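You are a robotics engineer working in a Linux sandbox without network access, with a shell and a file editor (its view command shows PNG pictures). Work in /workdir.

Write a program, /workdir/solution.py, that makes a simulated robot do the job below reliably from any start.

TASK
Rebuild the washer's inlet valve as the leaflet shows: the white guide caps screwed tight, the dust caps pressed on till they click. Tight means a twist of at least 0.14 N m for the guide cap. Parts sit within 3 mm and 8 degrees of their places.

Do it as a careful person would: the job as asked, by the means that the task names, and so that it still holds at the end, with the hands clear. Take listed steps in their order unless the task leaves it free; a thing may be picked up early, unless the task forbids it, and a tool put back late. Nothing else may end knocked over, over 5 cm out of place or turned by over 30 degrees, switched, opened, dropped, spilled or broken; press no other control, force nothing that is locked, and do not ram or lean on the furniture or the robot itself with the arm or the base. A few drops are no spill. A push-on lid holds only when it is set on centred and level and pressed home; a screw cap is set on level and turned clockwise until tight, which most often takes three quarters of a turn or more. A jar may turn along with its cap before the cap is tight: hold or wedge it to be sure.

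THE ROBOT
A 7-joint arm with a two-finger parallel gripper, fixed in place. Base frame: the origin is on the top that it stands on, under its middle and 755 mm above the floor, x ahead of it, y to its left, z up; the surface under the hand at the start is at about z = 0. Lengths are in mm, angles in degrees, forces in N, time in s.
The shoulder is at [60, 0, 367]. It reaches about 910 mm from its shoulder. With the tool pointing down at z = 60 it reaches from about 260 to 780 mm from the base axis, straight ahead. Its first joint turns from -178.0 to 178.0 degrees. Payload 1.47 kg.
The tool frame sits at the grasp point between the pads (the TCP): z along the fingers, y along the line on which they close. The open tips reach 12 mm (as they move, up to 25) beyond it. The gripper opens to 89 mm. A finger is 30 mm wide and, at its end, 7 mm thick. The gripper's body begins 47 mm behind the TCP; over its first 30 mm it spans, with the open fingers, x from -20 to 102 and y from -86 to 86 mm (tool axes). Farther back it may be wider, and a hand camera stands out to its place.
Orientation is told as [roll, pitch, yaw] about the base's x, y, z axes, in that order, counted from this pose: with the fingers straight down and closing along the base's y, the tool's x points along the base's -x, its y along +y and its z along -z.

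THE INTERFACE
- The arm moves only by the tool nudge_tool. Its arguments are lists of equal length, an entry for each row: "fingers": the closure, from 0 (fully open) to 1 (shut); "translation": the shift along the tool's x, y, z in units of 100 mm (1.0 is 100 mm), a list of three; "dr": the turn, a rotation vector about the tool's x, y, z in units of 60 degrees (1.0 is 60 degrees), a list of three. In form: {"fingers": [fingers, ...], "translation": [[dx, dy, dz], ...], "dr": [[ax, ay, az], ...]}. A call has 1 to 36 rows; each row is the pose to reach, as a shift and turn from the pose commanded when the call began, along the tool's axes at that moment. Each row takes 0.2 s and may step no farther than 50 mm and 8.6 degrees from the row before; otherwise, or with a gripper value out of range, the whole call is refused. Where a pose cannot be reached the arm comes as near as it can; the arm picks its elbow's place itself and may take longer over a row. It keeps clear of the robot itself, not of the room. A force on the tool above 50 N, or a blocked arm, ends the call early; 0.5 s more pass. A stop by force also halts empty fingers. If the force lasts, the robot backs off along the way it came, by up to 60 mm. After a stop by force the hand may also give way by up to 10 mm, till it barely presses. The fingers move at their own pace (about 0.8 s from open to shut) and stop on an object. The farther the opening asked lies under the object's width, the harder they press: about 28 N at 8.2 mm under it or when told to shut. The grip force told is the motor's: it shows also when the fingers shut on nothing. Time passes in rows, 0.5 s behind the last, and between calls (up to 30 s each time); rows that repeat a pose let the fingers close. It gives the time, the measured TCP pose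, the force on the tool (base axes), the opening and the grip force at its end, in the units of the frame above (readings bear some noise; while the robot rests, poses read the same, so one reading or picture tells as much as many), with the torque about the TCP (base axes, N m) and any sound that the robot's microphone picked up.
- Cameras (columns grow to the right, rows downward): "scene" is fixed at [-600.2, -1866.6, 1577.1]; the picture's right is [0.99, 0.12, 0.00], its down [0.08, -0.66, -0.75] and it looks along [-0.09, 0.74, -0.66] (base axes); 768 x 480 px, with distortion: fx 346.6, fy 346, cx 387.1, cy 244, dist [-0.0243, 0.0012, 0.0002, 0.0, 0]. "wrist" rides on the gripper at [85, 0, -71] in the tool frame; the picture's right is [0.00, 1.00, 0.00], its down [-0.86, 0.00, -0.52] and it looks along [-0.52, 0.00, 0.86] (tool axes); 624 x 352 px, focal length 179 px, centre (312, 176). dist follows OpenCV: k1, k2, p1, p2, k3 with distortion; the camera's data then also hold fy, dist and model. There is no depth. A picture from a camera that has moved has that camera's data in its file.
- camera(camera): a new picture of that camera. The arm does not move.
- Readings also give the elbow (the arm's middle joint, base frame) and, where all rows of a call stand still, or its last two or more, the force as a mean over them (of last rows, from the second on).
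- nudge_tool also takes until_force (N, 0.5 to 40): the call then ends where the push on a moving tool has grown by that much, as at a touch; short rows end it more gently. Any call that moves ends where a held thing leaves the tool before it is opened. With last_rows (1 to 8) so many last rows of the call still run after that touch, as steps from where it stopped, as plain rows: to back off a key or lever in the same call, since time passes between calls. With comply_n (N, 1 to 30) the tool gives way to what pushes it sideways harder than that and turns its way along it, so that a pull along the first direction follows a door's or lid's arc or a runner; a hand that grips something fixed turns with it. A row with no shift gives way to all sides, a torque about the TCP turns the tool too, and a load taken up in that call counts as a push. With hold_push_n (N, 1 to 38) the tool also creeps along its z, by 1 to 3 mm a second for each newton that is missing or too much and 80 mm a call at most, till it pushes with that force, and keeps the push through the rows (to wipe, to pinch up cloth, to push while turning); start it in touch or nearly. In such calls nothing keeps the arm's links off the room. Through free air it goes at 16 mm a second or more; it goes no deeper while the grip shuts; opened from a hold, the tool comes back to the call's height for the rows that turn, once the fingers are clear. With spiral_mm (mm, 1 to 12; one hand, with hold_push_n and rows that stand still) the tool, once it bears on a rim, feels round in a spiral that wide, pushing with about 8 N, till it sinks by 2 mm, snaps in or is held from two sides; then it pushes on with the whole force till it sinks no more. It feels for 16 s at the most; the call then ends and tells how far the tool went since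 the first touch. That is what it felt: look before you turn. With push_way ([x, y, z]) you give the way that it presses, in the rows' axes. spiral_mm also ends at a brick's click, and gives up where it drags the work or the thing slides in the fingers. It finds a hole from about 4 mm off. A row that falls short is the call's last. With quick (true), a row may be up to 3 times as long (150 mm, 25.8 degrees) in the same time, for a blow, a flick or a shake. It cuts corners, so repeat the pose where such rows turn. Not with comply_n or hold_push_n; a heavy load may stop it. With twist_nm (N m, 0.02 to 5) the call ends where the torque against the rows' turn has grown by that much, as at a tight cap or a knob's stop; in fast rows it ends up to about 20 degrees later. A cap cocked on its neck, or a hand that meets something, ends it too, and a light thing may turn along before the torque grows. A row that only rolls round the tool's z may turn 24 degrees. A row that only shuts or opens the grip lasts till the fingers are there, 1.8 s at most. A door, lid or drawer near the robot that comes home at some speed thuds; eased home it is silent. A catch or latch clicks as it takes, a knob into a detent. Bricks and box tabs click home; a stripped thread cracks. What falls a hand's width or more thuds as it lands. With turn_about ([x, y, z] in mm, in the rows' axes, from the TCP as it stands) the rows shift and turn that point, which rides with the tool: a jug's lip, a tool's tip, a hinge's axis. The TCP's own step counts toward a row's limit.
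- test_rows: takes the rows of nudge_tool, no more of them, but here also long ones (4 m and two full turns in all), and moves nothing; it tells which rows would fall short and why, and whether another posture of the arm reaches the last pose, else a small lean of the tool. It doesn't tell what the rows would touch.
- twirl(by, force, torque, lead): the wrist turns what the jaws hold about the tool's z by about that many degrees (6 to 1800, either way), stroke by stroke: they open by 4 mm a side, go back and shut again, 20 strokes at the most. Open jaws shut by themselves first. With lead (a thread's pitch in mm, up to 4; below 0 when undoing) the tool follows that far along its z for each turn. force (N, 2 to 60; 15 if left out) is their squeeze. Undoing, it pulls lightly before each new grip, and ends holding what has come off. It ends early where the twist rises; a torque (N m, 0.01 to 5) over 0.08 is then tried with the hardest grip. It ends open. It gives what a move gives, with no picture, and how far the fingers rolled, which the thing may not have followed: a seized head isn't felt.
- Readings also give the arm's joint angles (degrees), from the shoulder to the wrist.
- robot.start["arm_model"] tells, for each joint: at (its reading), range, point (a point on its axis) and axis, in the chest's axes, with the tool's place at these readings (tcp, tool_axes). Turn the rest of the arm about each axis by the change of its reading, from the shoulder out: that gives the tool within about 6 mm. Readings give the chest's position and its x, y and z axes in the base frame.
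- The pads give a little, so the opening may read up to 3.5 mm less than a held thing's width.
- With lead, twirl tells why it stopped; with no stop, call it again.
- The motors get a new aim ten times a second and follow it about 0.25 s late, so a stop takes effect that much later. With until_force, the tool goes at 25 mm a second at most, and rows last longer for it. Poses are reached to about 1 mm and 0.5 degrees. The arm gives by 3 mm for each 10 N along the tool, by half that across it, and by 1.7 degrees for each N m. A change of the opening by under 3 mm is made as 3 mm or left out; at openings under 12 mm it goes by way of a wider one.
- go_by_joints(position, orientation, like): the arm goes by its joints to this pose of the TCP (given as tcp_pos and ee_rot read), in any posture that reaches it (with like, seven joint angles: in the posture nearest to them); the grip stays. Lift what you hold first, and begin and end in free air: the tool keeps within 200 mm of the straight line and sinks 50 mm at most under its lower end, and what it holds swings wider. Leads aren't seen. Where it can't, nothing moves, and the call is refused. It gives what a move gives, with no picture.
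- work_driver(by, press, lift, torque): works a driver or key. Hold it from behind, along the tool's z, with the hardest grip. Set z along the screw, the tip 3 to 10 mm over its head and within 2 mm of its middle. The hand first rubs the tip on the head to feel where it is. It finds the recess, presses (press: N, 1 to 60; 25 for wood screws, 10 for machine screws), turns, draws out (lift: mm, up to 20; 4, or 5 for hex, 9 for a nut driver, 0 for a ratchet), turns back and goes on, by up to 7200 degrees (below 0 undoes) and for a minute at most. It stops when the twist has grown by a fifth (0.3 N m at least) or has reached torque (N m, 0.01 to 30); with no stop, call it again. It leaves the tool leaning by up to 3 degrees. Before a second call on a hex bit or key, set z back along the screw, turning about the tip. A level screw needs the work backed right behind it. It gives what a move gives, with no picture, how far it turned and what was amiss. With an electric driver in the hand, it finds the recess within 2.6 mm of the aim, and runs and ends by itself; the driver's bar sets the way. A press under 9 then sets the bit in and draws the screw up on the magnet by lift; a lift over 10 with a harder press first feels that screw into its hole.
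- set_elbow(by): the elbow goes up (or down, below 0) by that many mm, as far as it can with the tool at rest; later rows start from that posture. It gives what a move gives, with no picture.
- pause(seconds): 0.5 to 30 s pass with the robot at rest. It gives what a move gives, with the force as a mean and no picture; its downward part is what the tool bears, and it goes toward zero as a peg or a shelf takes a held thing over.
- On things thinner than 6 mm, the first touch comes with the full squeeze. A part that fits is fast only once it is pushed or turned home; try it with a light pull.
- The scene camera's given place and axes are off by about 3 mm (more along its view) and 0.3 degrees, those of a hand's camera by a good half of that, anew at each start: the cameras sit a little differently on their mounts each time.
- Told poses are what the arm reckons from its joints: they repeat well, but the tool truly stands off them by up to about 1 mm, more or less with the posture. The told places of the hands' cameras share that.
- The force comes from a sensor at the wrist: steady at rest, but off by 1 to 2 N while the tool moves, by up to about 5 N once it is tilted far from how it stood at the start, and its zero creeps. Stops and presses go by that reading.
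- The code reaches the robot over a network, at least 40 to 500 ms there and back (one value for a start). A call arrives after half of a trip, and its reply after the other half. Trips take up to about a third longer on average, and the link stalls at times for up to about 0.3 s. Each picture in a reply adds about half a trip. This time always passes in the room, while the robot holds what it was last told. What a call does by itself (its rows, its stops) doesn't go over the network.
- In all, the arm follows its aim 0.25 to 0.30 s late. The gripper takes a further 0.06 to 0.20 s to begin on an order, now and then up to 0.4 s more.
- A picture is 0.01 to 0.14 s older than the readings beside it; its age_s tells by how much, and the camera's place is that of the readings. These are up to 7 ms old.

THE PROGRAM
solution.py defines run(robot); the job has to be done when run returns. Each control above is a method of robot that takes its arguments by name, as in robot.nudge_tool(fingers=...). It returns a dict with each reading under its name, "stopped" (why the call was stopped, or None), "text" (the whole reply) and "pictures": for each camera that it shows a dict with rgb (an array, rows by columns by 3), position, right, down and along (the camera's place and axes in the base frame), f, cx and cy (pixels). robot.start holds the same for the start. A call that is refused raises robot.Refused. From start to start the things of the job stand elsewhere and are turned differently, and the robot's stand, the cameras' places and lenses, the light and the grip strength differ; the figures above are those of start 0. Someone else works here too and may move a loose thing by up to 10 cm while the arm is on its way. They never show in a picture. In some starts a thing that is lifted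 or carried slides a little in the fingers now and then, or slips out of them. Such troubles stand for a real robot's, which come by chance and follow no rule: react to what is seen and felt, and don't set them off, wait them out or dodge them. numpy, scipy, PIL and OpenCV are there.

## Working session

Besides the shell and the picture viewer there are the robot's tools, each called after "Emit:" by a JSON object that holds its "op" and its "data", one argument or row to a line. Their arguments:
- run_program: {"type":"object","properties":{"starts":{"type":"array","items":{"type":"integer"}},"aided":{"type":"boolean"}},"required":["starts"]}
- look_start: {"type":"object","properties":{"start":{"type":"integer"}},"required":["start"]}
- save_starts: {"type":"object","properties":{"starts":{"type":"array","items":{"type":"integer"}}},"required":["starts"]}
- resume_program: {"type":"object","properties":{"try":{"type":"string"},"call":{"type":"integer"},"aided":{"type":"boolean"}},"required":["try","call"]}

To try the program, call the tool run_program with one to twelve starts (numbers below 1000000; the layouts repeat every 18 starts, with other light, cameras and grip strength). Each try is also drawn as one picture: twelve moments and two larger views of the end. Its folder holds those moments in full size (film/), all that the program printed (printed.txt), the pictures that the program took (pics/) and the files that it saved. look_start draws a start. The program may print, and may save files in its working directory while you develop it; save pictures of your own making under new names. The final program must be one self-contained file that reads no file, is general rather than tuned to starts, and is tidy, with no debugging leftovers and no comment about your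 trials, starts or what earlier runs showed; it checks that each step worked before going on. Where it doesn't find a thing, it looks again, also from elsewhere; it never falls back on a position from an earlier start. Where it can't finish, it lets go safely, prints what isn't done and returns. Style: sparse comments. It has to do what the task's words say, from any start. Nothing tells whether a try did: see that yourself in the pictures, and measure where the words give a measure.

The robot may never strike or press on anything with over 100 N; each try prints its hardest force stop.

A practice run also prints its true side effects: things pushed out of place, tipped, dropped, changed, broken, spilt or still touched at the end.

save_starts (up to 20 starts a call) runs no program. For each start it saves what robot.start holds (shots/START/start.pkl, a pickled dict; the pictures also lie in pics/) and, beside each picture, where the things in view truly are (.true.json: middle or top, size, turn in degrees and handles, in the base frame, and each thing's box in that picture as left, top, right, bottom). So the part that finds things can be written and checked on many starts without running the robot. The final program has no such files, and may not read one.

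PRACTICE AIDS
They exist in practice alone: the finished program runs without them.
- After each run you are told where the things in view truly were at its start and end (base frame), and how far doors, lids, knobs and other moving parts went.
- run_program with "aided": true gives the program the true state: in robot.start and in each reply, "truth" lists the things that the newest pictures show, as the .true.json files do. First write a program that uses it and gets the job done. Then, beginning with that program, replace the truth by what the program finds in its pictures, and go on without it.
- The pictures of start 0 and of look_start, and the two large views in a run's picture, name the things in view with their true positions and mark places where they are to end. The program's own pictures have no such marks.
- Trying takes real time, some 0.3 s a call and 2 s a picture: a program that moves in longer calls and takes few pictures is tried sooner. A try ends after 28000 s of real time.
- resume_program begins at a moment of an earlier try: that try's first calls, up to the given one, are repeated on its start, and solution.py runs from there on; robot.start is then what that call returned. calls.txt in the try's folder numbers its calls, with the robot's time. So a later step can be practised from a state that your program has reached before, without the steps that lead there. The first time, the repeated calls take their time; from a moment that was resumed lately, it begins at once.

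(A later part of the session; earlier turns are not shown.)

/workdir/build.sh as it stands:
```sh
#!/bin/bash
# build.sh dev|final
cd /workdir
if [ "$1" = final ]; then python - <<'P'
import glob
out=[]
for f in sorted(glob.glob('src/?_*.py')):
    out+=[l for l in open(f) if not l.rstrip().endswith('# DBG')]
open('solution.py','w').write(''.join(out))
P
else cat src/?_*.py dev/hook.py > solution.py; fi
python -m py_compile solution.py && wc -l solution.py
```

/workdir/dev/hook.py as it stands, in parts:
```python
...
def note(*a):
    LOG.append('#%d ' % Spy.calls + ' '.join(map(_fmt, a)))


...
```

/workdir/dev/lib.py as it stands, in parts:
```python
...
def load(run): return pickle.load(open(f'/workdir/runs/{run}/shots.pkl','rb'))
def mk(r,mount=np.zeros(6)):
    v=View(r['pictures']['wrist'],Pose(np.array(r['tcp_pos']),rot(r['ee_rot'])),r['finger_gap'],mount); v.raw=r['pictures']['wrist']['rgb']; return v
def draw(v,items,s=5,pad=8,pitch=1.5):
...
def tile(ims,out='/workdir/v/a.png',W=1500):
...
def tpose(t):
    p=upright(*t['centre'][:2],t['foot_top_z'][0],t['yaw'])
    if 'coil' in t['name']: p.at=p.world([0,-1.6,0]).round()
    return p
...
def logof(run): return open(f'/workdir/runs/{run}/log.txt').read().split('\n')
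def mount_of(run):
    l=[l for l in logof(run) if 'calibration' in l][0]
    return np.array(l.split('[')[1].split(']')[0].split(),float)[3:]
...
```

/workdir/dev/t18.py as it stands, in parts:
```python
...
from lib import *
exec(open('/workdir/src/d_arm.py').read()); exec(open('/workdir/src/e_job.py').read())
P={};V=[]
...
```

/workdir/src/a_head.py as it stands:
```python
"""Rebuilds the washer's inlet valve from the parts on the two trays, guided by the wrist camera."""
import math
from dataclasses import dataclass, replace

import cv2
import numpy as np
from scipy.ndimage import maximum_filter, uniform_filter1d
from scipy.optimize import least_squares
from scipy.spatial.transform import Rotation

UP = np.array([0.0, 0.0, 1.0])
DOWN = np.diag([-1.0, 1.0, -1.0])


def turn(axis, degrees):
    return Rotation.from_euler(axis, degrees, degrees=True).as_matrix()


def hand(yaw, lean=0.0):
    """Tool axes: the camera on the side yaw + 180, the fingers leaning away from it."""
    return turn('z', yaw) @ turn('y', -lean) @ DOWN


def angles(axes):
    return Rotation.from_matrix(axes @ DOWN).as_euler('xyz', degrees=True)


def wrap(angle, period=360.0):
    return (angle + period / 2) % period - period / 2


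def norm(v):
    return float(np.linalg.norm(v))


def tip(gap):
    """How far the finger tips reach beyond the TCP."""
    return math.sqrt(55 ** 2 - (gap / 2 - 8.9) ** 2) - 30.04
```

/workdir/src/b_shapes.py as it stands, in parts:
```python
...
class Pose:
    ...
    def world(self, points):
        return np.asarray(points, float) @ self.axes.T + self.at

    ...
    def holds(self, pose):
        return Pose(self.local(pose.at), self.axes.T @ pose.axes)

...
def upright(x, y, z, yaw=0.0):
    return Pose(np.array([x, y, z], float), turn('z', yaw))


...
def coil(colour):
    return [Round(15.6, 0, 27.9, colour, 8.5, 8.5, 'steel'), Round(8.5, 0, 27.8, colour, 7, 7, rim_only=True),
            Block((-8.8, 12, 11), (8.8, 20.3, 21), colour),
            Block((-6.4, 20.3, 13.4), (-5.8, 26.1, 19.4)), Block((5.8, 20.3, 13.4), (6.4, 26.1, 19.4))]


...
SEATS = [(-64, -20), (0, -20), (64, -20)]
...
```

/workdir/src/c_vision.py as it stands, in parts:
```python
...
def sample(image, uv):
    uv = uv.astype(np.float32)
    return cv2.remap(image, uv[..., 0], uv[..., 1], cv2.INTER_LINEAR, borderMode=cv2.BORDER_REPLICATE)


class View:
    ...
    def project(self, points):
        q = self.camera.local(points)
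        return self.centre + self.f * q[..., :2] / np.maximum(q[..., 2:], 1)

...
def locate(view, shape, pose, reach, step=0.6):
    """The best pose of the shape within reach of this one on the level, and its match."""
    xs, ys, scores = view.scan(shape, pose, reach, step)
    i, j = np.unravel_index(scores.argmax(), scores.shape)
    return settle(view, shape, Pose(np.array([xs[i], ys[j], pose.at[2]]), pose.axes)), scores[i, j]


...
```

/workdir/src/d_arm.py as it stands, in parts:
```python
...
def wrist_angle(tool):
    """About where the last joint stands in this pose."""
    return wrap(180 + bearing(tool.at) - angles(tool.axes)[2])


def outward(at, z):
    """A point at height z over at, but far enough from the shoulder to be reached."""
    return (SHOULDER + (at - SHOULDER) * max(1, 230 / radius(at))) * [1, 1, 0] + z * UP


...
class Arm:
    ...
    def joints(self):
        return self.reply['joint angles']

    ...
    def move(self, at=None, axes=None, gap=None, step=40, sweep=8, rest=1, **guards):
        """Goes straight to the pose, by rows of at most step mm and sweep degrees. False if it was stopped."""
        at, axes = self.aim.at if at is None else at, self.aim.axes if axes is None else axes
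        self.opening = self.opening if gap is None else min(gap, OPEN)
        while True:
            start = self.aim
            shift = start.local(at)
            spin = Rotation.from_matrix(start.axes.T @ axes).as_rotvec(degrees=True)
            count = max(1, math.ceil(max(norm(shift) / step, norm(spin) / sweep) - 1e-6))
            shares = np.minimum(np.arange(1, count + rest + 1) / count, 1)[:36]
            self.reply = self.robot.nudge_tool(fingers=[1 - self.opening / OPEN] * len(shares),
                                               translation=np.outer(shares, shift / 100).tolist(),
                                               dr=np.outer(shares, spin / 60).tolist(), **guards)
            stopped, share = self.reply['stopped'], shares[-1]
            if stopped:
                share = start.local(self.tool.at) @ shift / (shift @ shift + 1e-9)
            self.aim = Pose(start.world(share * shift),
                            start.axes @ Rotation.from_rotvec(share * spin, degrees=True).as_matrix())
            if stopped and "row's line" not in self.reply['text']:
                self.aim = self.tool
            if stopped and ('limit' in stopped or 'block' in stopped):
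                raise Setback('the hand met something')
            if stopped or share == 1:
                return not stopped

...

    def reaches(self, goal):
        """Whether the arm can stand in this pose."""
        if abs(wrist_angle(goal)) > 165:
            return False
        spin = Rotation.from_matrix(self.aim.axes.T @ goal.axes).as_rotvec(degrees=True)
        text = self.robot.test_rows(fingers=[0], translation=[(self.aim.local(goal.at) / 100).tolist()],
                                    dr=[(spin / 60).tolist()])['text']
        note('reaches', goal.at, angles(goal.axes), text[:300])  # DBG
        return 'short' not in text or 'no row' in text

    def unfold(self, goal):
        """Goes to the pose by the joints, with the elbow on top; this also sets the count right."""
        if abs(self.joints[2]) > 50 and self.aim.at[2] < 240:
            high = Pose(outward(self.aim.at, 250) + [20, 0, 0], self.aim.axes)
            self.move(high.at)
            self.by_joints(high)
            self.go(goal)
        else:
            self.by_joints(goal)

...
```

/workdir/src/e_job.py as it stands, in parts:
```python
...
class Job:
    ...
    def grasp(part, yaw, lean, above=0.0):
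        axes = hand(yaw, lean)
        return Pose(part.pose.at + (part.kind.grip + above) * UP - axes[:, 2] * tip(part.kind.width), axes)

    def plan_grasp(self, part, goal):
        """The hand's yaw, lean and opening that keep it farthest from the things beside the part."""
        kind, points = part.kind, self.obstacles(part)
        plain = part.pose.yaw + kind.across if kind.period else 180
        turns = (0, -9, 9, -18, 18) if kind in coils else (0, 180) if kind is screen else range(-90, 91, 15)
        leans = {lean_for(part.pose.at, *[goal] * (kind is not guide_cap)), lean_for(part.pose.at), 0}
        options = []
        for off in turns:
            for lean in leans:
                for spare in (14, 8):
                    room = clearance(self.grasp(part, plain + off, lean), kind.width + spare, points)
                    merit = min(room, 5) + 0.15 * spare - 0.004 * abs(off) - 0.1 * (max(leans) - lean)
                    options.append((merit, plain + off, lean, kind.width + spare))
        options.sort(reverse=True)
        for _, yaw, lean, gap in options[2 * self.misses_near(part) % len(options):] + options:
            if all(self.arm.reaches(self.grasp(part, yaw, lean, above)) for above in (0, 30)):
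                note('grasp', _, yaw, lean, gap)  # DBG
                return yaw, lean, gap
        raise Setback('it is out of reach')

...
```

View /workdir/start0/pics/000_wrist.png

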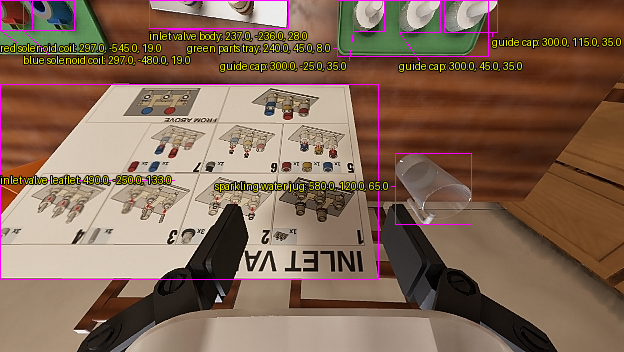

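View /workdir/start0/pics/000_scene.png

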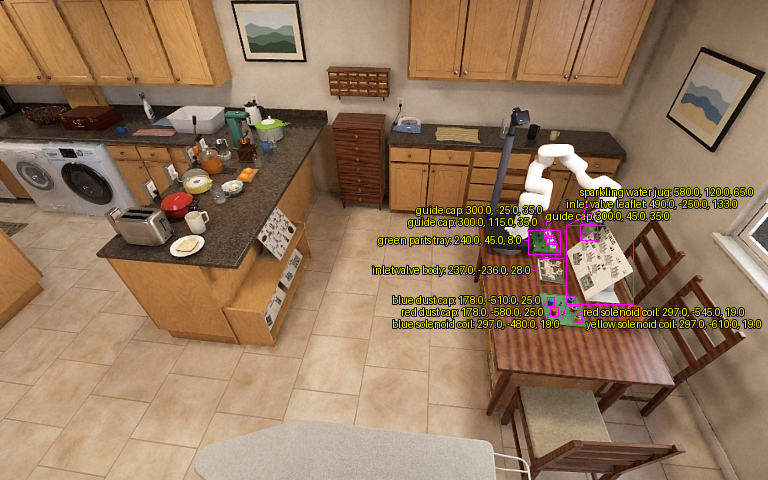

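```bash
cd /workdir && grep -rhi "fall short\|no row\|all rows\|reach" runs/*/printed.txt runs/*/log.txt | cut -c1-260 | sort | uniq -c | sort -rn | head -20; grep -rh ">> stopped" runs/*/log.txt | sed 's/^#[0-9]* //' | sed 's/[-0-9.]\+/N/g' | cut -c1-200 | sort | uniq -c | sort -rn | head -20; grep -rn "test_rows" dev/*.py | head
```

```text
      1 (347, -660) 90 every row is in reach
      1 (347, -660) 179 every row is in reach
      1 (347, -660) 0 every row is in reach
      1 (347, -660) -90 would fall short: row 1 (row 1: joint 7 at its end (1 is at the shoulder); short by 33.0 mm and 6.0 degrees; no clear posture reaches the last pose from here; it does with the tool turned by [-11.0, -11.0, 0.0] degrees about the base axes)
      1 (300, 45) 90 every row is in reach
      1 (300, 45) 179 every row is in reach
      1 (300, 45) 0 every row is in reach
      1 (300, 45) -90 would fall short: row 1 (row 1: the arm would meet the robot's body; short by 189.0 mm and 44.0 degrees; another posture of the arm reaches the last pose)
      1 (300, -5) 10 every row is in reach | every row is in reach
      1 (300, -5) 0 every row is in reach | would fall short: row 1 (row 1: the arm would meet the robot's body; short by 28.0 mm and 7.0 degree
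      1 (297, -610) 90 every row is in reach
      1 (297, -610) 179 every row is in reach
      1 (297, -610) 0 every row is in reach
      1 (297, -610) -90 every row is in reach
      1 (240, 45) 90 every row is in reach
      1 (240, 45) 20 every row is in reach | every row is in reach
      1 (240, 45) 179 every row is in reach
      1 (240, 45) 15 every row is in reach | would fall short: row 1 (row 1: the arm would meet the robot's body; short by 34.0 mm and 0.0 degree
      1 (240, 45) 10 would fall short: row 1 (row 1: the arm would meet the robot's body; short by 62.0 mm and 3.0 degrees; another posture of the arm  | would fall short: row 1 (row 1: the arm would meet the robot's body; short by 46.0 mm and 3.0 degree
      1 (240, 45) 0 would fall short: row 1 (row 1: the arm would meet the robot's body; short by 85.0 mm and 10.0 degrees; no clear posture reaches t | would fall short: row 1 (row 1: the arm would meet the robot's body; short by 60.0 mm and 10.0 degre
      7 >> stopped in row N: the held thing left the tool; the commanded pose is now the measured one [N N N] [N N N]
      1 >> stopped in row N: the force on the tool passed its limit at N N (the readings are from after the stop); the commanded pose is now the measured one [N N N] [N N N]
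dev/base.py:52:        return s.r.test_rows(fingers=[s.grip] * len(t), translation=t, dr=w)
dev/hook.py:26:            if name == 'test_rows': return r
```

```bash
cd /workdir && python - <<'P'
s=open('src/d_arm.py').read()
a=s.index('    def reaches'); b=s.index('    def unfold')
s=s[:a]+'''    def reaches(self, goal):
        """Whether the arm gets down to this pose from above."""
        unwound = Pose(self.aim.at, self.aim.axes @ turn('z', -self.joints[6]))
        rows = [self.aim.holds(pose) for pose in (unwound, Pose(outward(goal.at, 135), goal.axes), goal)]
        text = self.robot.test_rows(fingers=[0] * len(rows), translation=[(row.at / 100).tolist() for row in rows],
                                    dr=[(spin_of(row.axes) / 60).tolist() for row in rows])['text']
        note('reaches', goal.at, angles(goal.axes), text[:300])  # DBG
        return abs(wrist_angle(goal)) < 165 and 'short' not in text

'''+s[b:]
s=s.replace("spin = Rotation.from_matrix(start.axes.T @ axes).as_rotvec(degrees=True)","spin = spin_of(start.axes.T @ axes)")
open('src/d_arm.py','w').write(s)
s=open('src/a_head.py').read()
s=s.replace('''def wrap(''','''def spin_of(axes):
    return Rotation.from_matrix(axes).as_rotvec(degrees=True)


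def wrap(''')
open('src/a_head.py','w').write(s)
s=open('src/e_job.py').read()
s=s.replace("if all(self.arm.reaches(self.grasp(part, yaw, lean, above)) for above in (0, 30)):","if self.arm.reaches(self.grasp(part, yaw, lean)):")
open('src/e_job.py','w').write(s)
P
./build.sh dev
```

```text
1068 solution.py
```

Emit:
{"op": "run_program", "data": {
  "starts": [2,5,9],
  "aided": true
}}

```text
start 2: the program ran to its end; ended at 1162 s after 769 calls; force stops 0; side effects: none; picture: runs/011_start2/film.png
truly, at the start (base frame, mm): inlet valve body middle [226.0, -192.0, 28.0], turned -92.0 degrees; red solenoid coil middle [297.0, -495.0, 19.0], turned -90.0 degrees; yellow solenoid coil middle [297.0, -560.0, 19.0], turned -90.0 degrees; blue solenoid coil middle [297.0, -430.0, 19.0], turned -90.0 degrees; guide cap middle [300.0, 165.0, 35.0], turned -90.0 degrees; guide cap middle [300.0, 95.0, 35.0], turned -90.0 degrees; guide cap middle [300.0, 25.0, 35.0], turned -90.0 degrees; red dust cap middle [178.0, -530.0, 25.0], turned -90.0 degrees; blue dust cap middle [178.0, -460.0, 25.0], turned -90.0 degrees; inlet valve leaflet middle [490.0, -200.0, 133.0], turned -90.0 degrees; juice jug middle [580.0, -570.0, 65.0], turned 0.0 degrees
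truly, at the end (base frame, mm): inlet valve body middle [225.0, -192.0, 28.0], turned -124.0 degrees; red solenoid coil middle [247.0, -129.0, 76.0], turned -119.0 degrees; yellow solenoid coil middle [211.0, -182.0, 76.0], turned -122.0 degrees; blue solenoid coil middle [174.0, -235.0, 76.0], turned -124.0 degrees; guide cap middle [173.0, -234.0, 64.0], turned -137.0 degrees; guide cap middle [209.0, -181.0, 64.0], turned -138.0 degrees; guide cap middle [245.0, -128.0, 64.0], turned -90.0 degrees; red dust cap middle [283.0, -188.0, 54.0], turned -90.0 degrees; blue dust cap middle [242.0, -247.0, 54.0], turned -90.0 degrees; inlet valve leaflet middle [490.0, -200.0, 133.0], turned -90.0 degrees; green parts tray middle [240.0, -495.0, 6.0], turned -90.0 degrees; green parts tray middle [240.0, 95.0, 8.0], turned -90.0 degrees
Trying the plunger again: it is not between the fingers.
t 1162.2 calls 769 ['#123 SETBACK it is not between the fingers', '#511 SITS BADLY [245.24 -128.10 63.00] -134.66', '#759 STUCK the valve is not in sight']

start 5: the program ran to its end; ended at 1345 s after 750 calls; force stops 0; side effects: none; picture: runs/011_start5/film.png
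truly, at the start (base frame, mm): inlet valve body middle [299.0, -236.0, 28.0], turned -86.0 degrees; valve diaphragm middle [230.0, 110.0, 13.0], turned -90.0 degrees; steel plunger middle [290.0, 110.0, 20.0], turned -90.0 degrees; red solenoid coil middle [347.0, -545.0, 19.0], turned -90.0 degrees; valve diaphragm middle [230.0, 45.0, 13.0], turned -90.0 degrees; steel plunger middle [290.0, 45.0, 20.0], turned -90.0 degrees; yellow solenoid coil middle [347.0, -610.0, 19.0], turned -90.0 degrees; valve diaphragm middle [230.0, -20.0, 13.0], turned -90.0 degrees; steel plunger middle [290.0, -20.0, 20.0], turned -90.0 degrees; blue solenoid coil middle [347.0, -480.0, 19.0], turned -90.0 degrees; inlet screen middle [285.0, -510.0, 16.0], turned -90.0 degrees; inlet screen middle [285.0, -580.0, 16.0], turned -90.0 degrees; guide cap middle [350.0, 115.0, 35.0], turned -90.0 degrees; guide cap middle [350.0, 45.0, 35.0], turned -90.0 degrees; guide cap middle [350.0, -25.0, 35.0], turned -90.0 degrees; red dust cap middle [228.0, -580.0, 25.0], turned -90.0 degrees
truly, at the end (base frame, mm): inlet valve body middle [299.0, -237.0, 28.0], turned -85.0 degrees; red solenoid coil middle [276.0, -174.0, 76.0], turned -84.0 degrees; yellow solenoid coil middle [281.0, -238.0, 76.0], turned -85.0 degrees; blue solenoid coil middle [286.0, -302.0, 76.0], turned -84.0 degrees; guide cap middle [284.0, -302.0, 64.0], turned -85.0 degrees; guide cap middle [279.0, -238.0, 64.0], turned -84.0 degrees; guide cap middle [274.0, -174.0, 64.0], turned -84.0 degrees; red dust cap middle [341.0, -197.0, 54.0], turned -84.0 degrees; blue dust cap middle [347.0, -269.0, 54.0], turned -90.0 degrees; inlet valve leaflet middle [540.0, -250.0, 133.0], turned -90.0 degrees; green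 parts tray middle [290.0, 45.0, 8.0], turned -90.0 degrees; green parts tray middle [290.0, -545.0, 6.0], turned -90.0 degrees
Trying the diaphragm again: it is not where it was seen.
t 1344.4 calls 750 ['#99 SETBACK it is not where it was seen', '#469 SITS BADLY [274.09 -174.19 62.00] -95.04', '#563 SITS BADLY [284.04 -302.12 61.50] -72.96', '#740 STUCK the valve is not in sight']

start 9: the program ran to its end; ended at 1172 s after 786 calls; force stops 0; side effects: none; picture: runs/011_start9/film.png
truly, at the start (base frame, mm): inlet valve body middle [289.0, -290.0, 28.0], turned -89.0 degrees; valve diaphragm middle [230.0, 60.0, 13.0], turned -90.0 degrees; steel plunger middle [290.0, 60.0, 20.0], turned -90.0 degrees; red solenoid coil middle [347.0, -595.0, 19.0], turned -90.0 degrees; valve diaphragm middle [230.0, -5.0, 13.0], turned -90.0 degrees; steel plunger middle [290.0, -5.0, 20.0], turned -90.0 degrees; yellow solenoid coil middle [347.0, -660.0, 19.0], turned -90.0 degrees; valve diaphragm middle [230.0, -70.0, 13.0], turned -90.0 degrees; steel plunger middle [290.0, -70.0, 20.0], turned -90.0 degrees; blue solenoid coil middle [347.0, -530.0, 19.0], turned -90.0 degrees; inlet screen middle [285.0, -560.0, 16.0], turned -90.0 degrees; inlet screen middle [285.0, -630.0, 16.0], turned -90.0 degrees; guide cap middle [350.0, 65.0, 35.0], turned -90.0 degrees; guide cap middle [350.0, -5.0, 35.0], turned -90.0 degrees; guide cap middle [350.0, -75.0, 35.0], turned -90.0 degrees; red dust cap middle [228.0, -630.0, 25.0], turned -90.0 degrees
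truly, at the end (base frame, mm): inlet valve body middle [289.0, -290.0, 28.0], turned -89.0 degrees; red solenoid coil middle [269.0, -225.0, 76.0], turned -83.0 degrees; yellow solenoid coil middle [271.0, -290.0, 76.0], turned -90.0 degrees; blue solenoid coil middle [272.0, -354.0, 76.0], turned -89.0 degrees; guide cap middle [270.0, -354.0, 64.0], turned -90.0 degrees; guide cap middle [269.0, -290.0, 64.0], turned -106.0 degrees; guide cap middle [268.0, -226.0, 64.0], turned -89.0 degrees; red dust cap middle [333.0, -253.0, 54.0], turned -90.0 degrees; blue dust cap middle [335.0, -325.0, 54.0], turned -90.0 degrees; inlet valve leaflet middle [540.0, -300.0, 133.0], turned -90.0 degrees; green parts tray middle [290.0, -5.0, 8.0], turned -90.0 degrees; green parts tray middle [290.0, -595.0, 6.0], turned -90.0 degrees
t 1172.2 calls 786 ['#484 SITS BADLY [267.61 -226.48 61.75] -95.95', '#512 SITS BADLY [267.51 -226.14 60.75] -97.65', '#776 STUCK the valve is not in sight']
```

```bash
cd /workdir && grep -v "   pic\|reaches\| down " runs/011_start2/log.txt | sed -n '/===== guide cap/,/===== red coil/p' | cut -c1-190 | head -90
```

```text
#208 ===== guide cap [64 -20]
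#214 stock guide cap 302 164 1.12; guide cap 302 94 1.10; guide cap 300 24 0.86;
#215 grasp 7.10 180 0.00 52
#218 near guide cap 0.64 [300.92 164.87 5.00] -90.00
#221 between 0.60 [0.01 -0.13 0.00]
#228 valve [226.29 -192.47] -92.10 0.55
#228 in hand 0.50
#237   stroke 249.90 [-0.23 0.05 0.02] [-4.20 3.70 9.50] [-1.86 0.59 2.06] [18 25 -64 158 66 24 96]
#245   stroke 500.00 [0.07 0.04 0.03] [-3.40 5.60 10.20] [-1.66 0.69 2.25] [20 28 -66 158 69 27 123]
#253   stroke 750.30 [0.22 0.02 0.03] [-3.00 5.50 12.10] [-1.86 1.39 2.64] [19 27 -65 158 69 26 125]
#261   stroke 1000.40 [0.01 -0.03 0.03] [-4.40 6.60 11.60] [-1.36 0.79 1.63] [17 27 -63 158 69 25 125]
#268   stroke 1079.80 [0.01 -0.03 -0.13] [-0.40 1.70 1.00] [0.00 0.00 0.00] [-16 12 -35 161 40 11 -26]
#269   step [0.02 0.02 0.16] [-0.90 2.50 6.60] [0.00 0.00 1.00]
#270   step [0.05 0.04 0.16] [-0.60 2.20 6.30] [-0.10 0.00 1.28]
#271   step [0.04 0.11 0.18] [-1.70 3.60 13.00] [-0.10 -0.20 1.52]
#272   step [0.06 0.02 0.19] [-1.30 1.50 6.50] [-0.10 -0.20 0.52]
#273   step [0.04 0.04 0.21] [-1.40 1.70 6.50] [-0.20 -0.20 0.82]
#274   step [0.07 0.02 0.23] [-1.30 1.70 6.30] [-0.20 -0.30 1.12]
#275   step [0.04 0.10 0.23] [-1.10 1.90 6.80] [-0.10 -0.30 1.36]
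#276   step [-0.01 0.02 0.21] [-1.90 -0.40 4.60] [0.00 -0.60 1.50]
#277   step [0.04 0.08 0.08] [-2.40 0.60 9.50] [-0.10 -0.80 1.98]
#278   step [0.06 0.08 0.13] [-2.80 0.70 10.50] [-0.30 -1.50 1.38]
#279   step [0.08 0.05 0.23] [-2.30 -2.50 4.20] [-0.40 -1.40 0.88]
#280   step [-0.07 0.09 0.26] [-3.00 -0.50 9.30] [-0.50 -1.50 1.64]
#281   step [0.08 0.03 0.26] [-2.20 -2.30 3.40] [-0.70 -1.40 1.38]
#282   step [0.14 0.10 0.45] [-5.10 -2.00 9.80] [-0.70 -1.80 2.20]
#282 screwed 1107.80
#289 valve [226.20 -192.23] -92.23 0.40
#289 check 0.53 -0.75
#289 ===== guide cap [0 -20]
#295 stock guide cap 302 94 1.05; guide cap 300 25 0.85;
#296 grasp 7.10 180 0.00 52
#299 near guide cap 0.62 [300.78 94.65 5.00] -90.00
#302 between 0.57 [-0.09 -0.24 0.00]
#309 valve [225.98 -192.19] -92.37 0.59
#309 in hand 0.51
#318   stroke 250.50 [-0.03 -0.08 0.01] [-2.60 3.20 -3.40] [0.10 1.67 -0.54] [34 15 -67 168 67 15 83]
#326   stroke 501.10 [0.05 0.04 0.03] [-2.70 -2.60 0.20] [-0.10 -0.43 0.46] [40 23 -72 167 76 22 117]
#334   stroke 751.20 [0.16 -0.17 0.04] [-4.40 7.80 9.10] [-1.90 3.17 -0.05] [39 22 -70 167 76 22 124]
#342   stroke 1001.10 [0.24 -0.16 0.03] [-3.50 5.60 4.70] [-1.30 2.37 -0.06] [35 20 -67 167 74 19 124]
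#349   stroke 1085.70 [0.06 0.00 -0.19] [-1.50 1.70 9.60] [0.00 0.00 0.00] [0 6 -39 171 45 6 -21]
#350   step [-0.02 -0.13 0.13] [0.80 -2.80 -4.50] [-0.20 0.20 -0.32]
#351   step [0.09 0.08 0.20] [-2.90 2.30 17.30] [-0.20 0.20 0.28]
#352   step [0.01 -0.01 0.02] [-0.30 0.00 -7.00] [-0.80 1.20 -0.32]
#353   step [0.16 0.15 0.14] [-6.10 6.30 16.30] [-0.60 1.10 0.28]
#354   step [0.09 -0.07 0.09] [-1.90 1.80 -4.80] [-0.30 0.70 -0.82]
#355   step [0.11 0.02 0.16] [-4.60 4.60 11.60] [0.00 0.70 -0.02]
#356   step [0.04 -0.09 0.13] [0.20 1.20 -7.90] [0.10 1.60 -0.54]
#357   step [0.15 0.19 0.25] [-1.50 3.70 2.00] [-0.10 1.40 0.06]
#358   step [0.16 0.12 0.20] [-2.50 6.60 14.60] [-0.20 0.80 0.46]
#359   step [0.13 -0.06 0.12] [-1.40 -0.40 -6.70] [-0.60 1.30 -0.34]
#360   step [0.18 0.10 0.20] [-5.50 6.10 12.10] [-0.70 0.90 0.36]
#361   step [0.05 -0.13 0.10] [-2.80 0.40 -4.40] [-0.30 0.70 -0.56]
#362   step [0.00 -0.03 0.15] [-2.60 2.50 0.10] [-0.10 0.40 0.34]
#363   step [0.18 0.15 0.14] [-5.70 3.80 15.80] [0.00 -0.10 0.64]
#364   step [0.12 0.17 0.15] [-4.50 1.90 8.00] [-0.30 -0.50 -0.26]
#365   step [-0.05 -0.05 0.20] [-3.60 -1.00 0.10] [-0.50 -0.80 -0.26]
#366   step [0.17 0.13 0.11] [-6.20 1.10 14.60] [-0.70 -1.10 0.44]
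#367   step [0.24 0.15 0.20] [-8.00 0.30 12.40] [-0.50 -0.40 -0.46]
#368   step [0.03 0.13 -0.01] [-0.30 -0.20 -9.50] [-0.60 0.90 -0.84]
#369   step [0.12 -0.01 0.30] [-3.50 6.50 9.70] [-0.20 1.00 -0.34]
#370   step [0.24 0.27 0.00] [-6.90 5.10 14.60] [-0.90 0.70 -0.98]
#371   step [-0.03 0.09 -0.02] [-0.70 0.90 -8.20] [0.00 0.60 -1.78]
#372   step [0.13 -0.13 0.00] [-1.70 1.80 -3.00] [-0.70 0.70 -0.98]
#373   step [0.37 0.14 0.13] [-5.90 6.70 20.70] [-0.20 0.90 -0.08]
#374   step [0.02 0.04 -0.03] [-2.70 -1.00 -6.60] [-0.60 0.60 -1.08]
#375   step [0.31 0.05 0.22] [-4.10 2.60 8.60] [-0.50 0.80 -0.38]
#376   step [0.48 0.08 0.27] [-5.00 4.70 13.90] [-0.40 0.70 -0.60]
#377   step [0.17 -0.30 0.12] [-5.10 7.20 9.40] [-0.70 0.90 -1.60]
#378   step [0.06 0.16 0.05] [-0.20 -0.20 -10.20] [-0.10 1.00 -1.68]
#379   step [0.01 0.07 0.04] [-1.90 3.30 0.20] [-0.10 0.70 -0.88]
#380   step [0.08 -0.14 0.12] [-1.30 1.90 2.40] [0.10 0.80 0.12]
#381   step [0.33 0.00 0.36] [-6.60 7.70 29.80] [0.20 1.10 0.42]
#381 screwed 1149.70
#388 valve [219.10 -199.13] -94.71 0.02
#393 spotted [226.20 -195.02 0.00] -124.19
#396 valve [225.42 -195.03] -124.15 0.45
#397 check 0.47 -0.50
#397 ===== guide cap [-64 -20]
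#402 stock guide cap 300 25 0.85;
#403 grasp 7.10 180 1.22 52
#406 near guide cap 0.61 [300.85 24.42 5.00] -90.00
#409 between 0.51 [-0.15 0.18 0.00]
#415 valve [225.52 -195.20] -124.31 0.55
#415 in hand 0.53
#424   stroke 250.30 [0.13 -0.16 0.01] [0.50 1.20 -4.20] [0.13 0.76 0.46] [10 0 -43 177 5 3 112]
#432   stroke 500.60 [0.00 -0.23 0.03] [0.20 4.40 -0.20] [1.83 1.46 -0.05] [63 24 -75 169 81 24 68]
#440   stroke 751.20 [0.00 0.01 0.05] [-3.10 3.70 3.50] [-0.17 1.16 -0.95] [60 22 -72 169 79 22 124]
#448   stroke 1001.30 [0.28 -0.05 0.04] [-2.90 3.60 5.50] [-0.17 0.96 -0.36] [58 21 -70 169 78 20 124]
#455   stroke 1059.40 [0.03 -0.13 -0.13] [0.00 -0.50 -3.40] [0.00 0.00 0.00] [13 4 -37 175 33 3 -36]
```

```bash
cd /workdir && grep -n "twirl\|hold_push" dev/*.py | cut -c1-170; python - <<'P'
import glob,json,math,pickle
exec(open('dev/lib.py').read())
for s in range(18):
    fs=glob.glob(f'shots/{s}/pics/*.true.json')+glob.glob(f'shots/{s}/*.true.json')
    for f in fs:
        T=json.load(open(f)); T=T if isinstance(T,list) else T.get('things',T)
        b=[t for t in T if 'body' in t['name']]
        if b:
            b=b[0]; P=upright(*b['centre'][:2],0,b['yaw'])
            print(s,b['centre'][:2],b['yaw'],[round(math.hypot(*(P.world([*q,0])[:2]-(60,0)))) for q in SEATS]); break
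P
```

```text
dev/e4.py:81:                a.last = robot.twirl(by=360, force=20, torque=0.2, lead=2); a.show('twirl')
0 [237.0, -236.0] -96.0 [236, 282, 333]
1 [239.0, -225.0] -97.0 [231, 274, 324]
2 [226.0, -192.0] -92.0 [195, 241, 293]
3 [281.0, -284.0] -91.0 [299, 348, 401]
4 [246.0, -222.0] -106.0 [241, 273, 315]
5 [299.0, -236.0] -86.0 [276, 323, 375]
6 [292.0, -233.0] -87.0 [269, 316, 368]
7 [248.0, -297.0] -94.0 [289, 340, 395]
8 [252.0, -271.0] -86.0 [268, 322, 380]
9 [289.0, -290.0] -89.0 [307, 358, 412]
10 [232.0, -297.0] -90.0 [278, 334, 392]
11 [290.0, -282.0] -92.0 [304, 351, 403]
12 [293.0, -227.0] -91.0 [269, 311, 360]
13 [244.0, -298.0] -88.0 [285, 341, 399]
14 [293.0, -286.0] -91.0 [308, 356, 409]
15 [288.0, -285.0] -95.0 [306, 351, 402]
16 [270.0, -300.0] -90.0 [303, 355, 411]
17 [270.0, -300.0] -90.0 [303, 355, 411]
```

```bash
cd /workdir && for s in 2 5 9; do echo "== $s"; grep -A1 -B1 "coil yaw" runs/011_start$s/log.txt | grep "coil yaw\|pic" | cut -c1-200 | awk '/coil yaw/{print prev; print $0} {prev=$0}' | sed 's/J \[[^]]*\]//; s/gap [0-9.]*//; s/solenoid coil//' | paste - - | cut -c1-220; done; grep "between" runs/011_start2/log.txt | head -12; tail -22 runs/011_start9/log.txt | cut -c1-170
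```

```text
== 2
	#486 coil yaw -88.59 -89.97
#511    pic t770 [245.20 -213.00 132.90]   [guide cap [209.00 -181.00 64.00] -138.00 0 34.00] [[[225.00 -192.00] -124.00]]  	#511 coil yaw -134.66 -137.07 -124.19
#511 coil yaw -134.66 -137.07 -124.19	#514 coil yaw -130.47 -129.95
#539    pic t808 [245.40 -213.20 132.70]   [guide cap [209.00 -181.00 64.00] -138.00 0 34.00] [[[225.00 -192.00] -124.00]]  	#539 coil yaw -122.51 -122.38 -124.21
#539 coil yaw -122.51 -122.38 -124.21	#547 coil yaw -91.68 -89.42
#572    pic t857 [209.30 -266.20 131.40]   [guide cap [173.00 -234.00 64.00] -137.00 0 34.00] [[[225.00 -192.00] -124.00]]  	#572 coil yaw -124.02 -123.61 -124.18
#572 coil yaw -124.02 -123.61 -124.18	#580 coil yaw -90.70 -90.23
#605    pic t908 [173.20 -319.30 131.40]   [blue  [174.00 -235.00 76.00] -124.00 0 62.00] [[[225.00 -192.00] -124.00]]  	#605 coil yaw -122.24 -124.21 -124.15
== 5
	#444 coil yaw -85.69 -88.25
#469    pic t849 [274.20 -259.00 131.50]   [guide cap [279.00 -238.00 64.00] -84.00 0 34.00] [[[299.00 -237.00] -85.00]]  	#469 coil yaw -95.04 -94.96 -85.25
#469 coil yaw -95.04 -94.96 -85.25	#472 coil yaw -90.58 -91.45
#497    pic t893 [274.60 -259.80 130.80]   [guide cap [279.00 -238.00 64.00] -84.00 0 34.00] [[[299.00 -237.00] -85.00]]  	#497 coil yaw -86.19 -85.15 -85.30
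#497 coil yaw -86.19 -85.15 -85.30	#505 coil yaw -89.89 -89.84
#530    pic t951 [194.40 -238.80 132.40]   [yellow  [281.00 -238.00 76.00] -85.00 0 62.00] [[[299.00 -237.00] -85.00]]  	#530 coil yaw -80.77 -81.02 -85.22
#530 coil yaw -80.77 -81.02 -85.22	#538 coil yaw -90.45 -90.03
#563    pic t1006 [199.30 -302.30 131.50]   [blue  [286.00 -302.00 76.00] -86.00 0 62.00] [[[299.00 -237.00] -85.00]]  	#563 coil yaw -72.96 -70.51 -85.14
#563 coil yaw -72.96 -70.51 -85.14	#566 coil yaw -86.91 -88.40
#591    pic t1048 [199.60 -302.60 132.80]   [blue  [286.00 -302.00 76.00] -84.00 0 62.00] [[[299.00 -237.00] -85.00]]  	#591 coil yaw -88.67 -89.52 -85.26
== 9
	#459 coil yaw -87.63 -89.30
#484    pic t738 [182.80 -226.40 131.30]   [red  [270.00 -227.00 76.00] -91.00 0 62.00] [[[289.00 -290.00] -89.00]]  	#484 coil yaw -95.95 -96.92 -88.97
#484 coil yaw -95.95 -96.92 -88.97	#487 coil yaw -90.96 -91.65
#512    pic t771 [183.50 -225.90 130.40]   [red  [269.00 -227.00 76.00] -93.00 0 62.00] [[[289.00 -290.00] -89.00]]  	#512 coil yaw -97.65 -97.71 -88.84
#512 coil yaw -97.65 -97.71 -88.84	#515 coil yaw -92.02 -92.97
#550    pic t816 [183.00 -225.80 131.40]   [red  [270.00 -226.00 76.00] -90.00 0 62.00] [[[289.00 -290.00] -89.00]]  	#550 coil yaw -92.26 -92.81 -88.85
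#550 coil yaw -92.26 -92.81 -88.85	#558 coil yaw -88.98 -89.42
#585    pic t867 [183.80 -290.40 132.20]   [yellow  [271.00 -290.00 76.00] -90.00 0 62.00] [[[289.00 -290.00] -89.00]]  	#585 coil yaw -88.46 -89.22 -88.86
#585 coil yaw -88.46 -89.22 -88.86	#593 coil yaw -90.46 -89.88
#618    pic t912 [185.20 -354.10 132.00]   [blue  [272.00 -354.00 76.00] -89.00 0 62.00] [[[289.00 -290.00] -89.00]]  	#618 coil yaw -84.00 -81.63 -88.75
#39 between 0.66 [-0.19 0.20 0.00]
#67 between 0.66 [-0.09 0.02 0.00]
#95 between 0.55 [-0.02 0.30 0.00]
#123 between 0.10 [-0.23 -0.45 0.00]
#123 SETBACK it is not between the fingers
#137 between 0.18 [0.32 -0.32 0.00]
#165 between 0.32 [-0.10 -0.52 0.00]
#193 between 0.35 [-0.03 -0.41 0.00]
#221 between 0.60 [0.01 -0.13 0.00]
#302 between 0.57 [-0.09 -0.24 0.00]
#409 between 0.51 [-0.15 0.18 0.00]
#494 between 0.61 [-0.01 -0.07 0.00]
#742 pressed [-7.00 5.00 23.00] 1.56 True
#747    pic t1103 [308.90 -289.30 134.30] gap 88.70 J [-52 6 2 148 -1 26 -49] [yellow solenoid coil [271.00 -290.00 76.00] -90.00 0 62.00] [[[289.00 -290.00] -89.00]]  
#747 valve [288.22 -289.49] -88.73 0.21
#752    pic t1108 [299.70 -250.50 250.10] gap 88.70 J [-45 -18 -1 149 -1 49 -46] [red solenoid coil [269.00 -225.00 76.00] -83.00 0 62.00] [[[289.00 -290.00] -89.00]]  
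#752 spotted [288.78 -289.47 0.00] -88.84
#755    pic t1118 [308.90 -289.50 149.80] gap 88.70 J [-45 3 -4 147 0 29 -50] [yellow solenoid coil [271.00 -290.00 76.00] -90.00 0 62.00] [[[289.00 -290.00] -89.00]]  
#755 valve [288.54 -289.86] -88.70 0.20
#759    pic t1123 [300.40 -50.10 250.30] gap 88.70 J [-12 -43 0 166 0 57 -12] [red solenoid coil [269.00 -225.00 76.00] -83.00 0 62.00] [[[289.00 -290.00] -89.00]]  
#759 spotted [288.63 -289.36 0.00] -88.87
#762    pic t1133 [308.30 -289.10 149.70] gap 88.70 J [-24 4 -26 147 3 29 -52] [yellow solenoid coil [271.00 -290.00 76.00] -90.00 0 62.00] [[[289.00 -290.00] -89.00]]  
#762 valve [288.59 -289.43] -88.71 0.19
#766    pic t1139 [299.60 -450.30 250.30] gap 88.70 J [-65 12 4 115 -1 53 -61] [blue solenoid coil [272.00 -354.00 76.00] -89.00 0 62.00] [[[289.00 -290.00] -89.00]]  
#766 spotted [288.81 -288.73 0.00] -88.72
#769    pic t1148 [309.10 -288.60 150.10] gap 88.70 J [-57 3 8 147 -1 30 -48] [yellow solenoid coil [271.00 -290.00 76.00] -90.00 0 62.00] [[[289.00 -290.00] -89.00]]  
#769 valve [288.46 -289.53] -88.73 0.20
#773    pic t1153 [379.90 -250.30 249.60] gap 88.70 J [-42 -6 4 137 0 49 -38] [red dust cap [333.00 -253.00 54.00] -90.00 0 34.00] [[[289.00 -290.00] -89.00]]  
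#773 spotted [288.73 -289.65 0.00] -88.66
#776    pic t1163 [308.30 -289.70 150.00] gap 88.70 J [-47 3 -2 147 0 30 -49] [yellow solenoid coil [271.00 -290.00 76.00] -90.00 0 62.00] [[[289.00 -290.00] -89.00]]  
#776 valve [288.51 -289.54] -88.72 0.19
#776 STUCK the valve is not in sight
#782    pic t1169 [300.20 -250.10 249.80] gap 88.70 J [-44 -18 -2 149 -1 49 -45] [red solenoid coil [269.00 -225.00 76.00] -83.00 0 62.00] [[[289.00 -290.00] -89.00]]  
#786    pic t1172 [300.20 -250.10 249.80] gap 88.70 J [-44 -18 -2 148 -1 49 -45] [red solenoid coil [269.00 -225.00 76.00] -83.00 0 62.00] [[[289.00 -290.00] -89.00]]  
```

```bash
cd /workdir && cat > dev/t20.py <<'P'
exec(open('/workdir/dev/lib.py').read())
ims=[]
for run,c,col in (('011_start5',563,'blue'),('011_start5',469,'red'),('011_start9',512,'red'),('011_start9',618,'blue'),('011_start2',511,'red')):
    r=dict(load(run))[c]; v=mk(r,mount_of(run)); t=[t for t in r['truth'] if t['name'].startswith(col+' sol')]
    if t: p=tpose(t[0])
    else: p=upright(*v.camera.at[:2],62,-90)
    ims.append(cv2.resize(cv2.getRectSubPix(v.raw,(60,60),tuple(map(float,v.project(p.at+[0,0,25])))),None,fx=5,fy=5,interpolation=cv2.INTER_CUBIC)[::-1,::-1])
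    print(v.camera.at,p.at,v.project(p.at+[0,0,25]))
r=dict(load('011_start9'))[747]; ims.append(cv2.resize(r['pictures']['wrist']['rgb'][:220,150:480],None,fx=3,fy=3,interpolation=cv2.INTER_CUBIC)[::-1,::-1])
tile(ims,W=1520)
P
python dev/t20.py
```

```text
[ 281.63 -302.18  203.3 ] [ 284. -302.   62.] [312.2   63.95]
[ 273.68 -176.17  203.6 ] [ 273. -175.   62.] [311.3   66.81]
[ 268.34 -227.87  200.91] [ 267. -227.   62.] [309.61  70.26]
[ 269.64 -355.67  202.91] [ 270. -354.   62.] [308.67  67.4 ]
[ 246.54 -128.82  205.94] [ 245. -128.   62.] [309.01  66.99]
```

View /workdir/v/a.png

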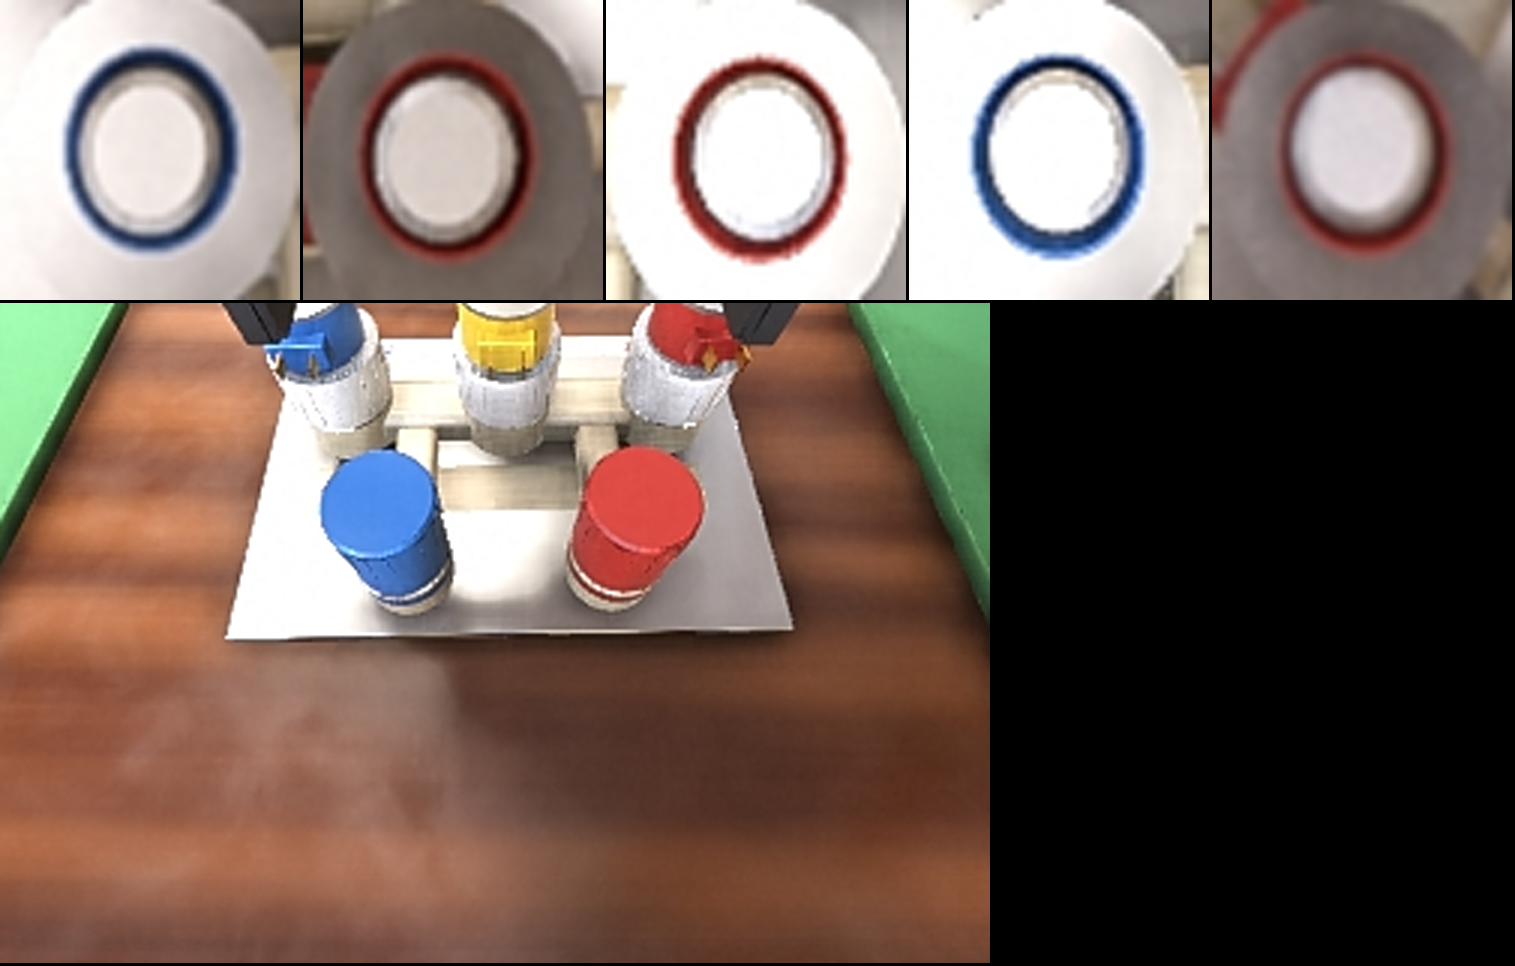

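```bash
cd /workdir && cat > dev/t20.py <<'P'
exec(open('/workdir/dev/lib.py').read())
ims=[];im2=[]
for run,c,col in (('011_start5',563,'blue'),('011_start5',469,'red'),('011_start9',512,'red'),('011_start9',618,'blue')):
    r=dict(load(run))[c]; v=mk(r,mount_of(run)); t=[t for t in r['truth'] if t['name'].startswith(col+' sol')]
    p=tpose(t[0]); print(t[0]['yaw'])
    ims.append(cv2.resize(cv2.getRectSubPix(v.raw,(120,120),tuple(map(float,v.project(p.at+[0,0,25])))),None,fx=3,fy=3,interpolation=cv2.INTER_CUBIC)[::-1,::-1])
    im2.append(draw(v,[(coil(col),p)],360))
tile(ims+im2,W=1520)
P
python dev/t20.py
```

```text
-86.0
-90.0
-93.0
-89.0
```

View /workdir/v/a.png

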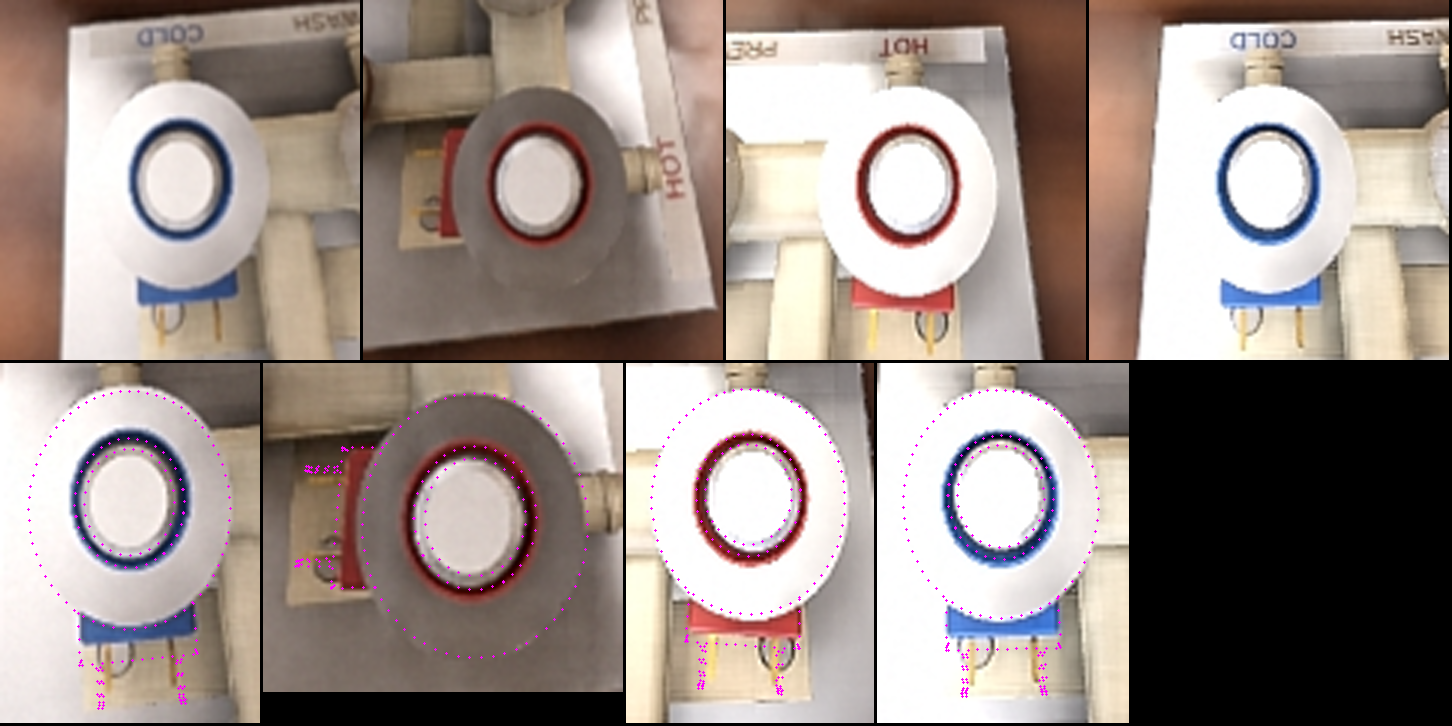

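```bash
cd /workdir && cat > dev/t21.py <<'P'
exec(open('/workdir/dev/lib.py').read())
def cases(runs):
  for run in runs:
    S=dict(load(run)); col=None
    for l in logof(run):
        if '=====' in l: col=l.split()[2]
        if 'coil yaw' in l:
            c=int(l.split()[0][1:]); r=S[c]; t=[t for t in r['truth'] if t['name'].startswith(col+' sol')]
            if t: yield run,c,col,mk(r,mount_of(run)),t[0]
if __name__=='__main__':
  ims=[]
  for run,c,col,v,t in cases(['011_start2','011_start5','011_start9']):
    p=tpose(t); core=[x for x in coil(col) if isinstance(x,Round)]
    q,s=locate(v,core,p,3,0.3)
    g=np.stack(np.meshgrid(np.arange(-25,25,.2),np.arange(30,-20,-.2),[21]),-1)[:,:,0]
    im=sample(v.rgb,v.project(q.world(g))).astype(np.uint8).copy()
    cm=(sample(v.colour[col],v.project(q.world(g)))*255).astype(np.uint8)
    im=np.vstack([im,np.dstack([cm]*3)[:110]])
    for y in (0,250):
        cv2.rectangle(im,(int((25-8.8)*5),y+int((30-20.3)*5)),(int((25+8.8)*5),y+int((30-12)*5)),(255,0,255),1)
    ims.append(im); print(run,c,col,t['yaw'],q.at-p.at,round(s,2))
  tile(ims[:18],W=1520)
P
python dev/t21.py
```

```text
011_start2 486 red -90.0 [0.74 0.06 0.  ] 0.71
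011_start2 511 red -126.0 [-0.52  0.42  0.  ] 0.38
011_start2 514 red -126.0 [-0.54  0.39  0.  ] 0.39
011_start2 539 red -119.0 [0.43 0.47 0.  ] 0.38
011_start2 547 yellow -90.0 [0.38 0.09 0.  ] 0.73
011_start2 572 yellow -122.0 [-0.47 -0.17  0.  ] 0.38
011_start2 580 blue -90.0 [0.61 0.16 0.  ] 0.8
011_start2 605 blue -124.0 [0.55 0.51 0.  ] 0.43
011_start5 444 red -90.0 [ 0.44 -0.22  0.  ] 0.81
011_start5 469 red -90.0 [ 0.88 -0.35  0.  ] 0.44
011_start5 472 red -90.0 [ 0.91 -0.35  0.  ] 0.44
011_start5 497 red -84.0 [ 0.88 -0.58  0.  ] 0.45
011_start5 505 yellow -90.0 [ 0.55 -0.13  0.  ] 0.79
011_start5 530 yellow -85.0 [-0.05 -0.77  0.  ] 0.4
011_start5 538 blue -90.0 [ 0.69 -0.12  0.  ] 0.81
011_start5 563 blue -86.0 [-0.64  0.81  0.  ] 0.43
011_start5 566 blue -86.0 [-0.63  0.82  0.  ] 0.4
011_start5 591 blue -84.0 [ 1.2  -0.46  0.  ] 0.44
011_start9 459 red -90.0 [ 0.85 -0.19  0.  ] 0.76
011_start9 484 red -91.0 [ 0.07 -0.29  0.  ] 0.49
011_start9 487 red -91.0 [ 0.29 -0.08  0.  ] 0.5
011_start9 512 red -93.0 [ 0.84 -0.11  0.  ] 0.48
011_start9 515 red -93.0 [ 0.84 -0.03  0.  ] 0.48
011_start9 550 red -90.0 [ 0.19 -0.38  0.  ] 0.51
011_start9 558 yellow -90.0 [ 0.52 -0.2   0.  ] 0.76
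011_start9 585 yellow -90.0 [ 0.62 -0.37  0.  ] 0.44
011_start9 593 blue -90.0 [ 0.86 -0.11  0.  ] 0.83
011_start9 618 blue -89.0 [0.55 0.42 0.  ] 0.47
```

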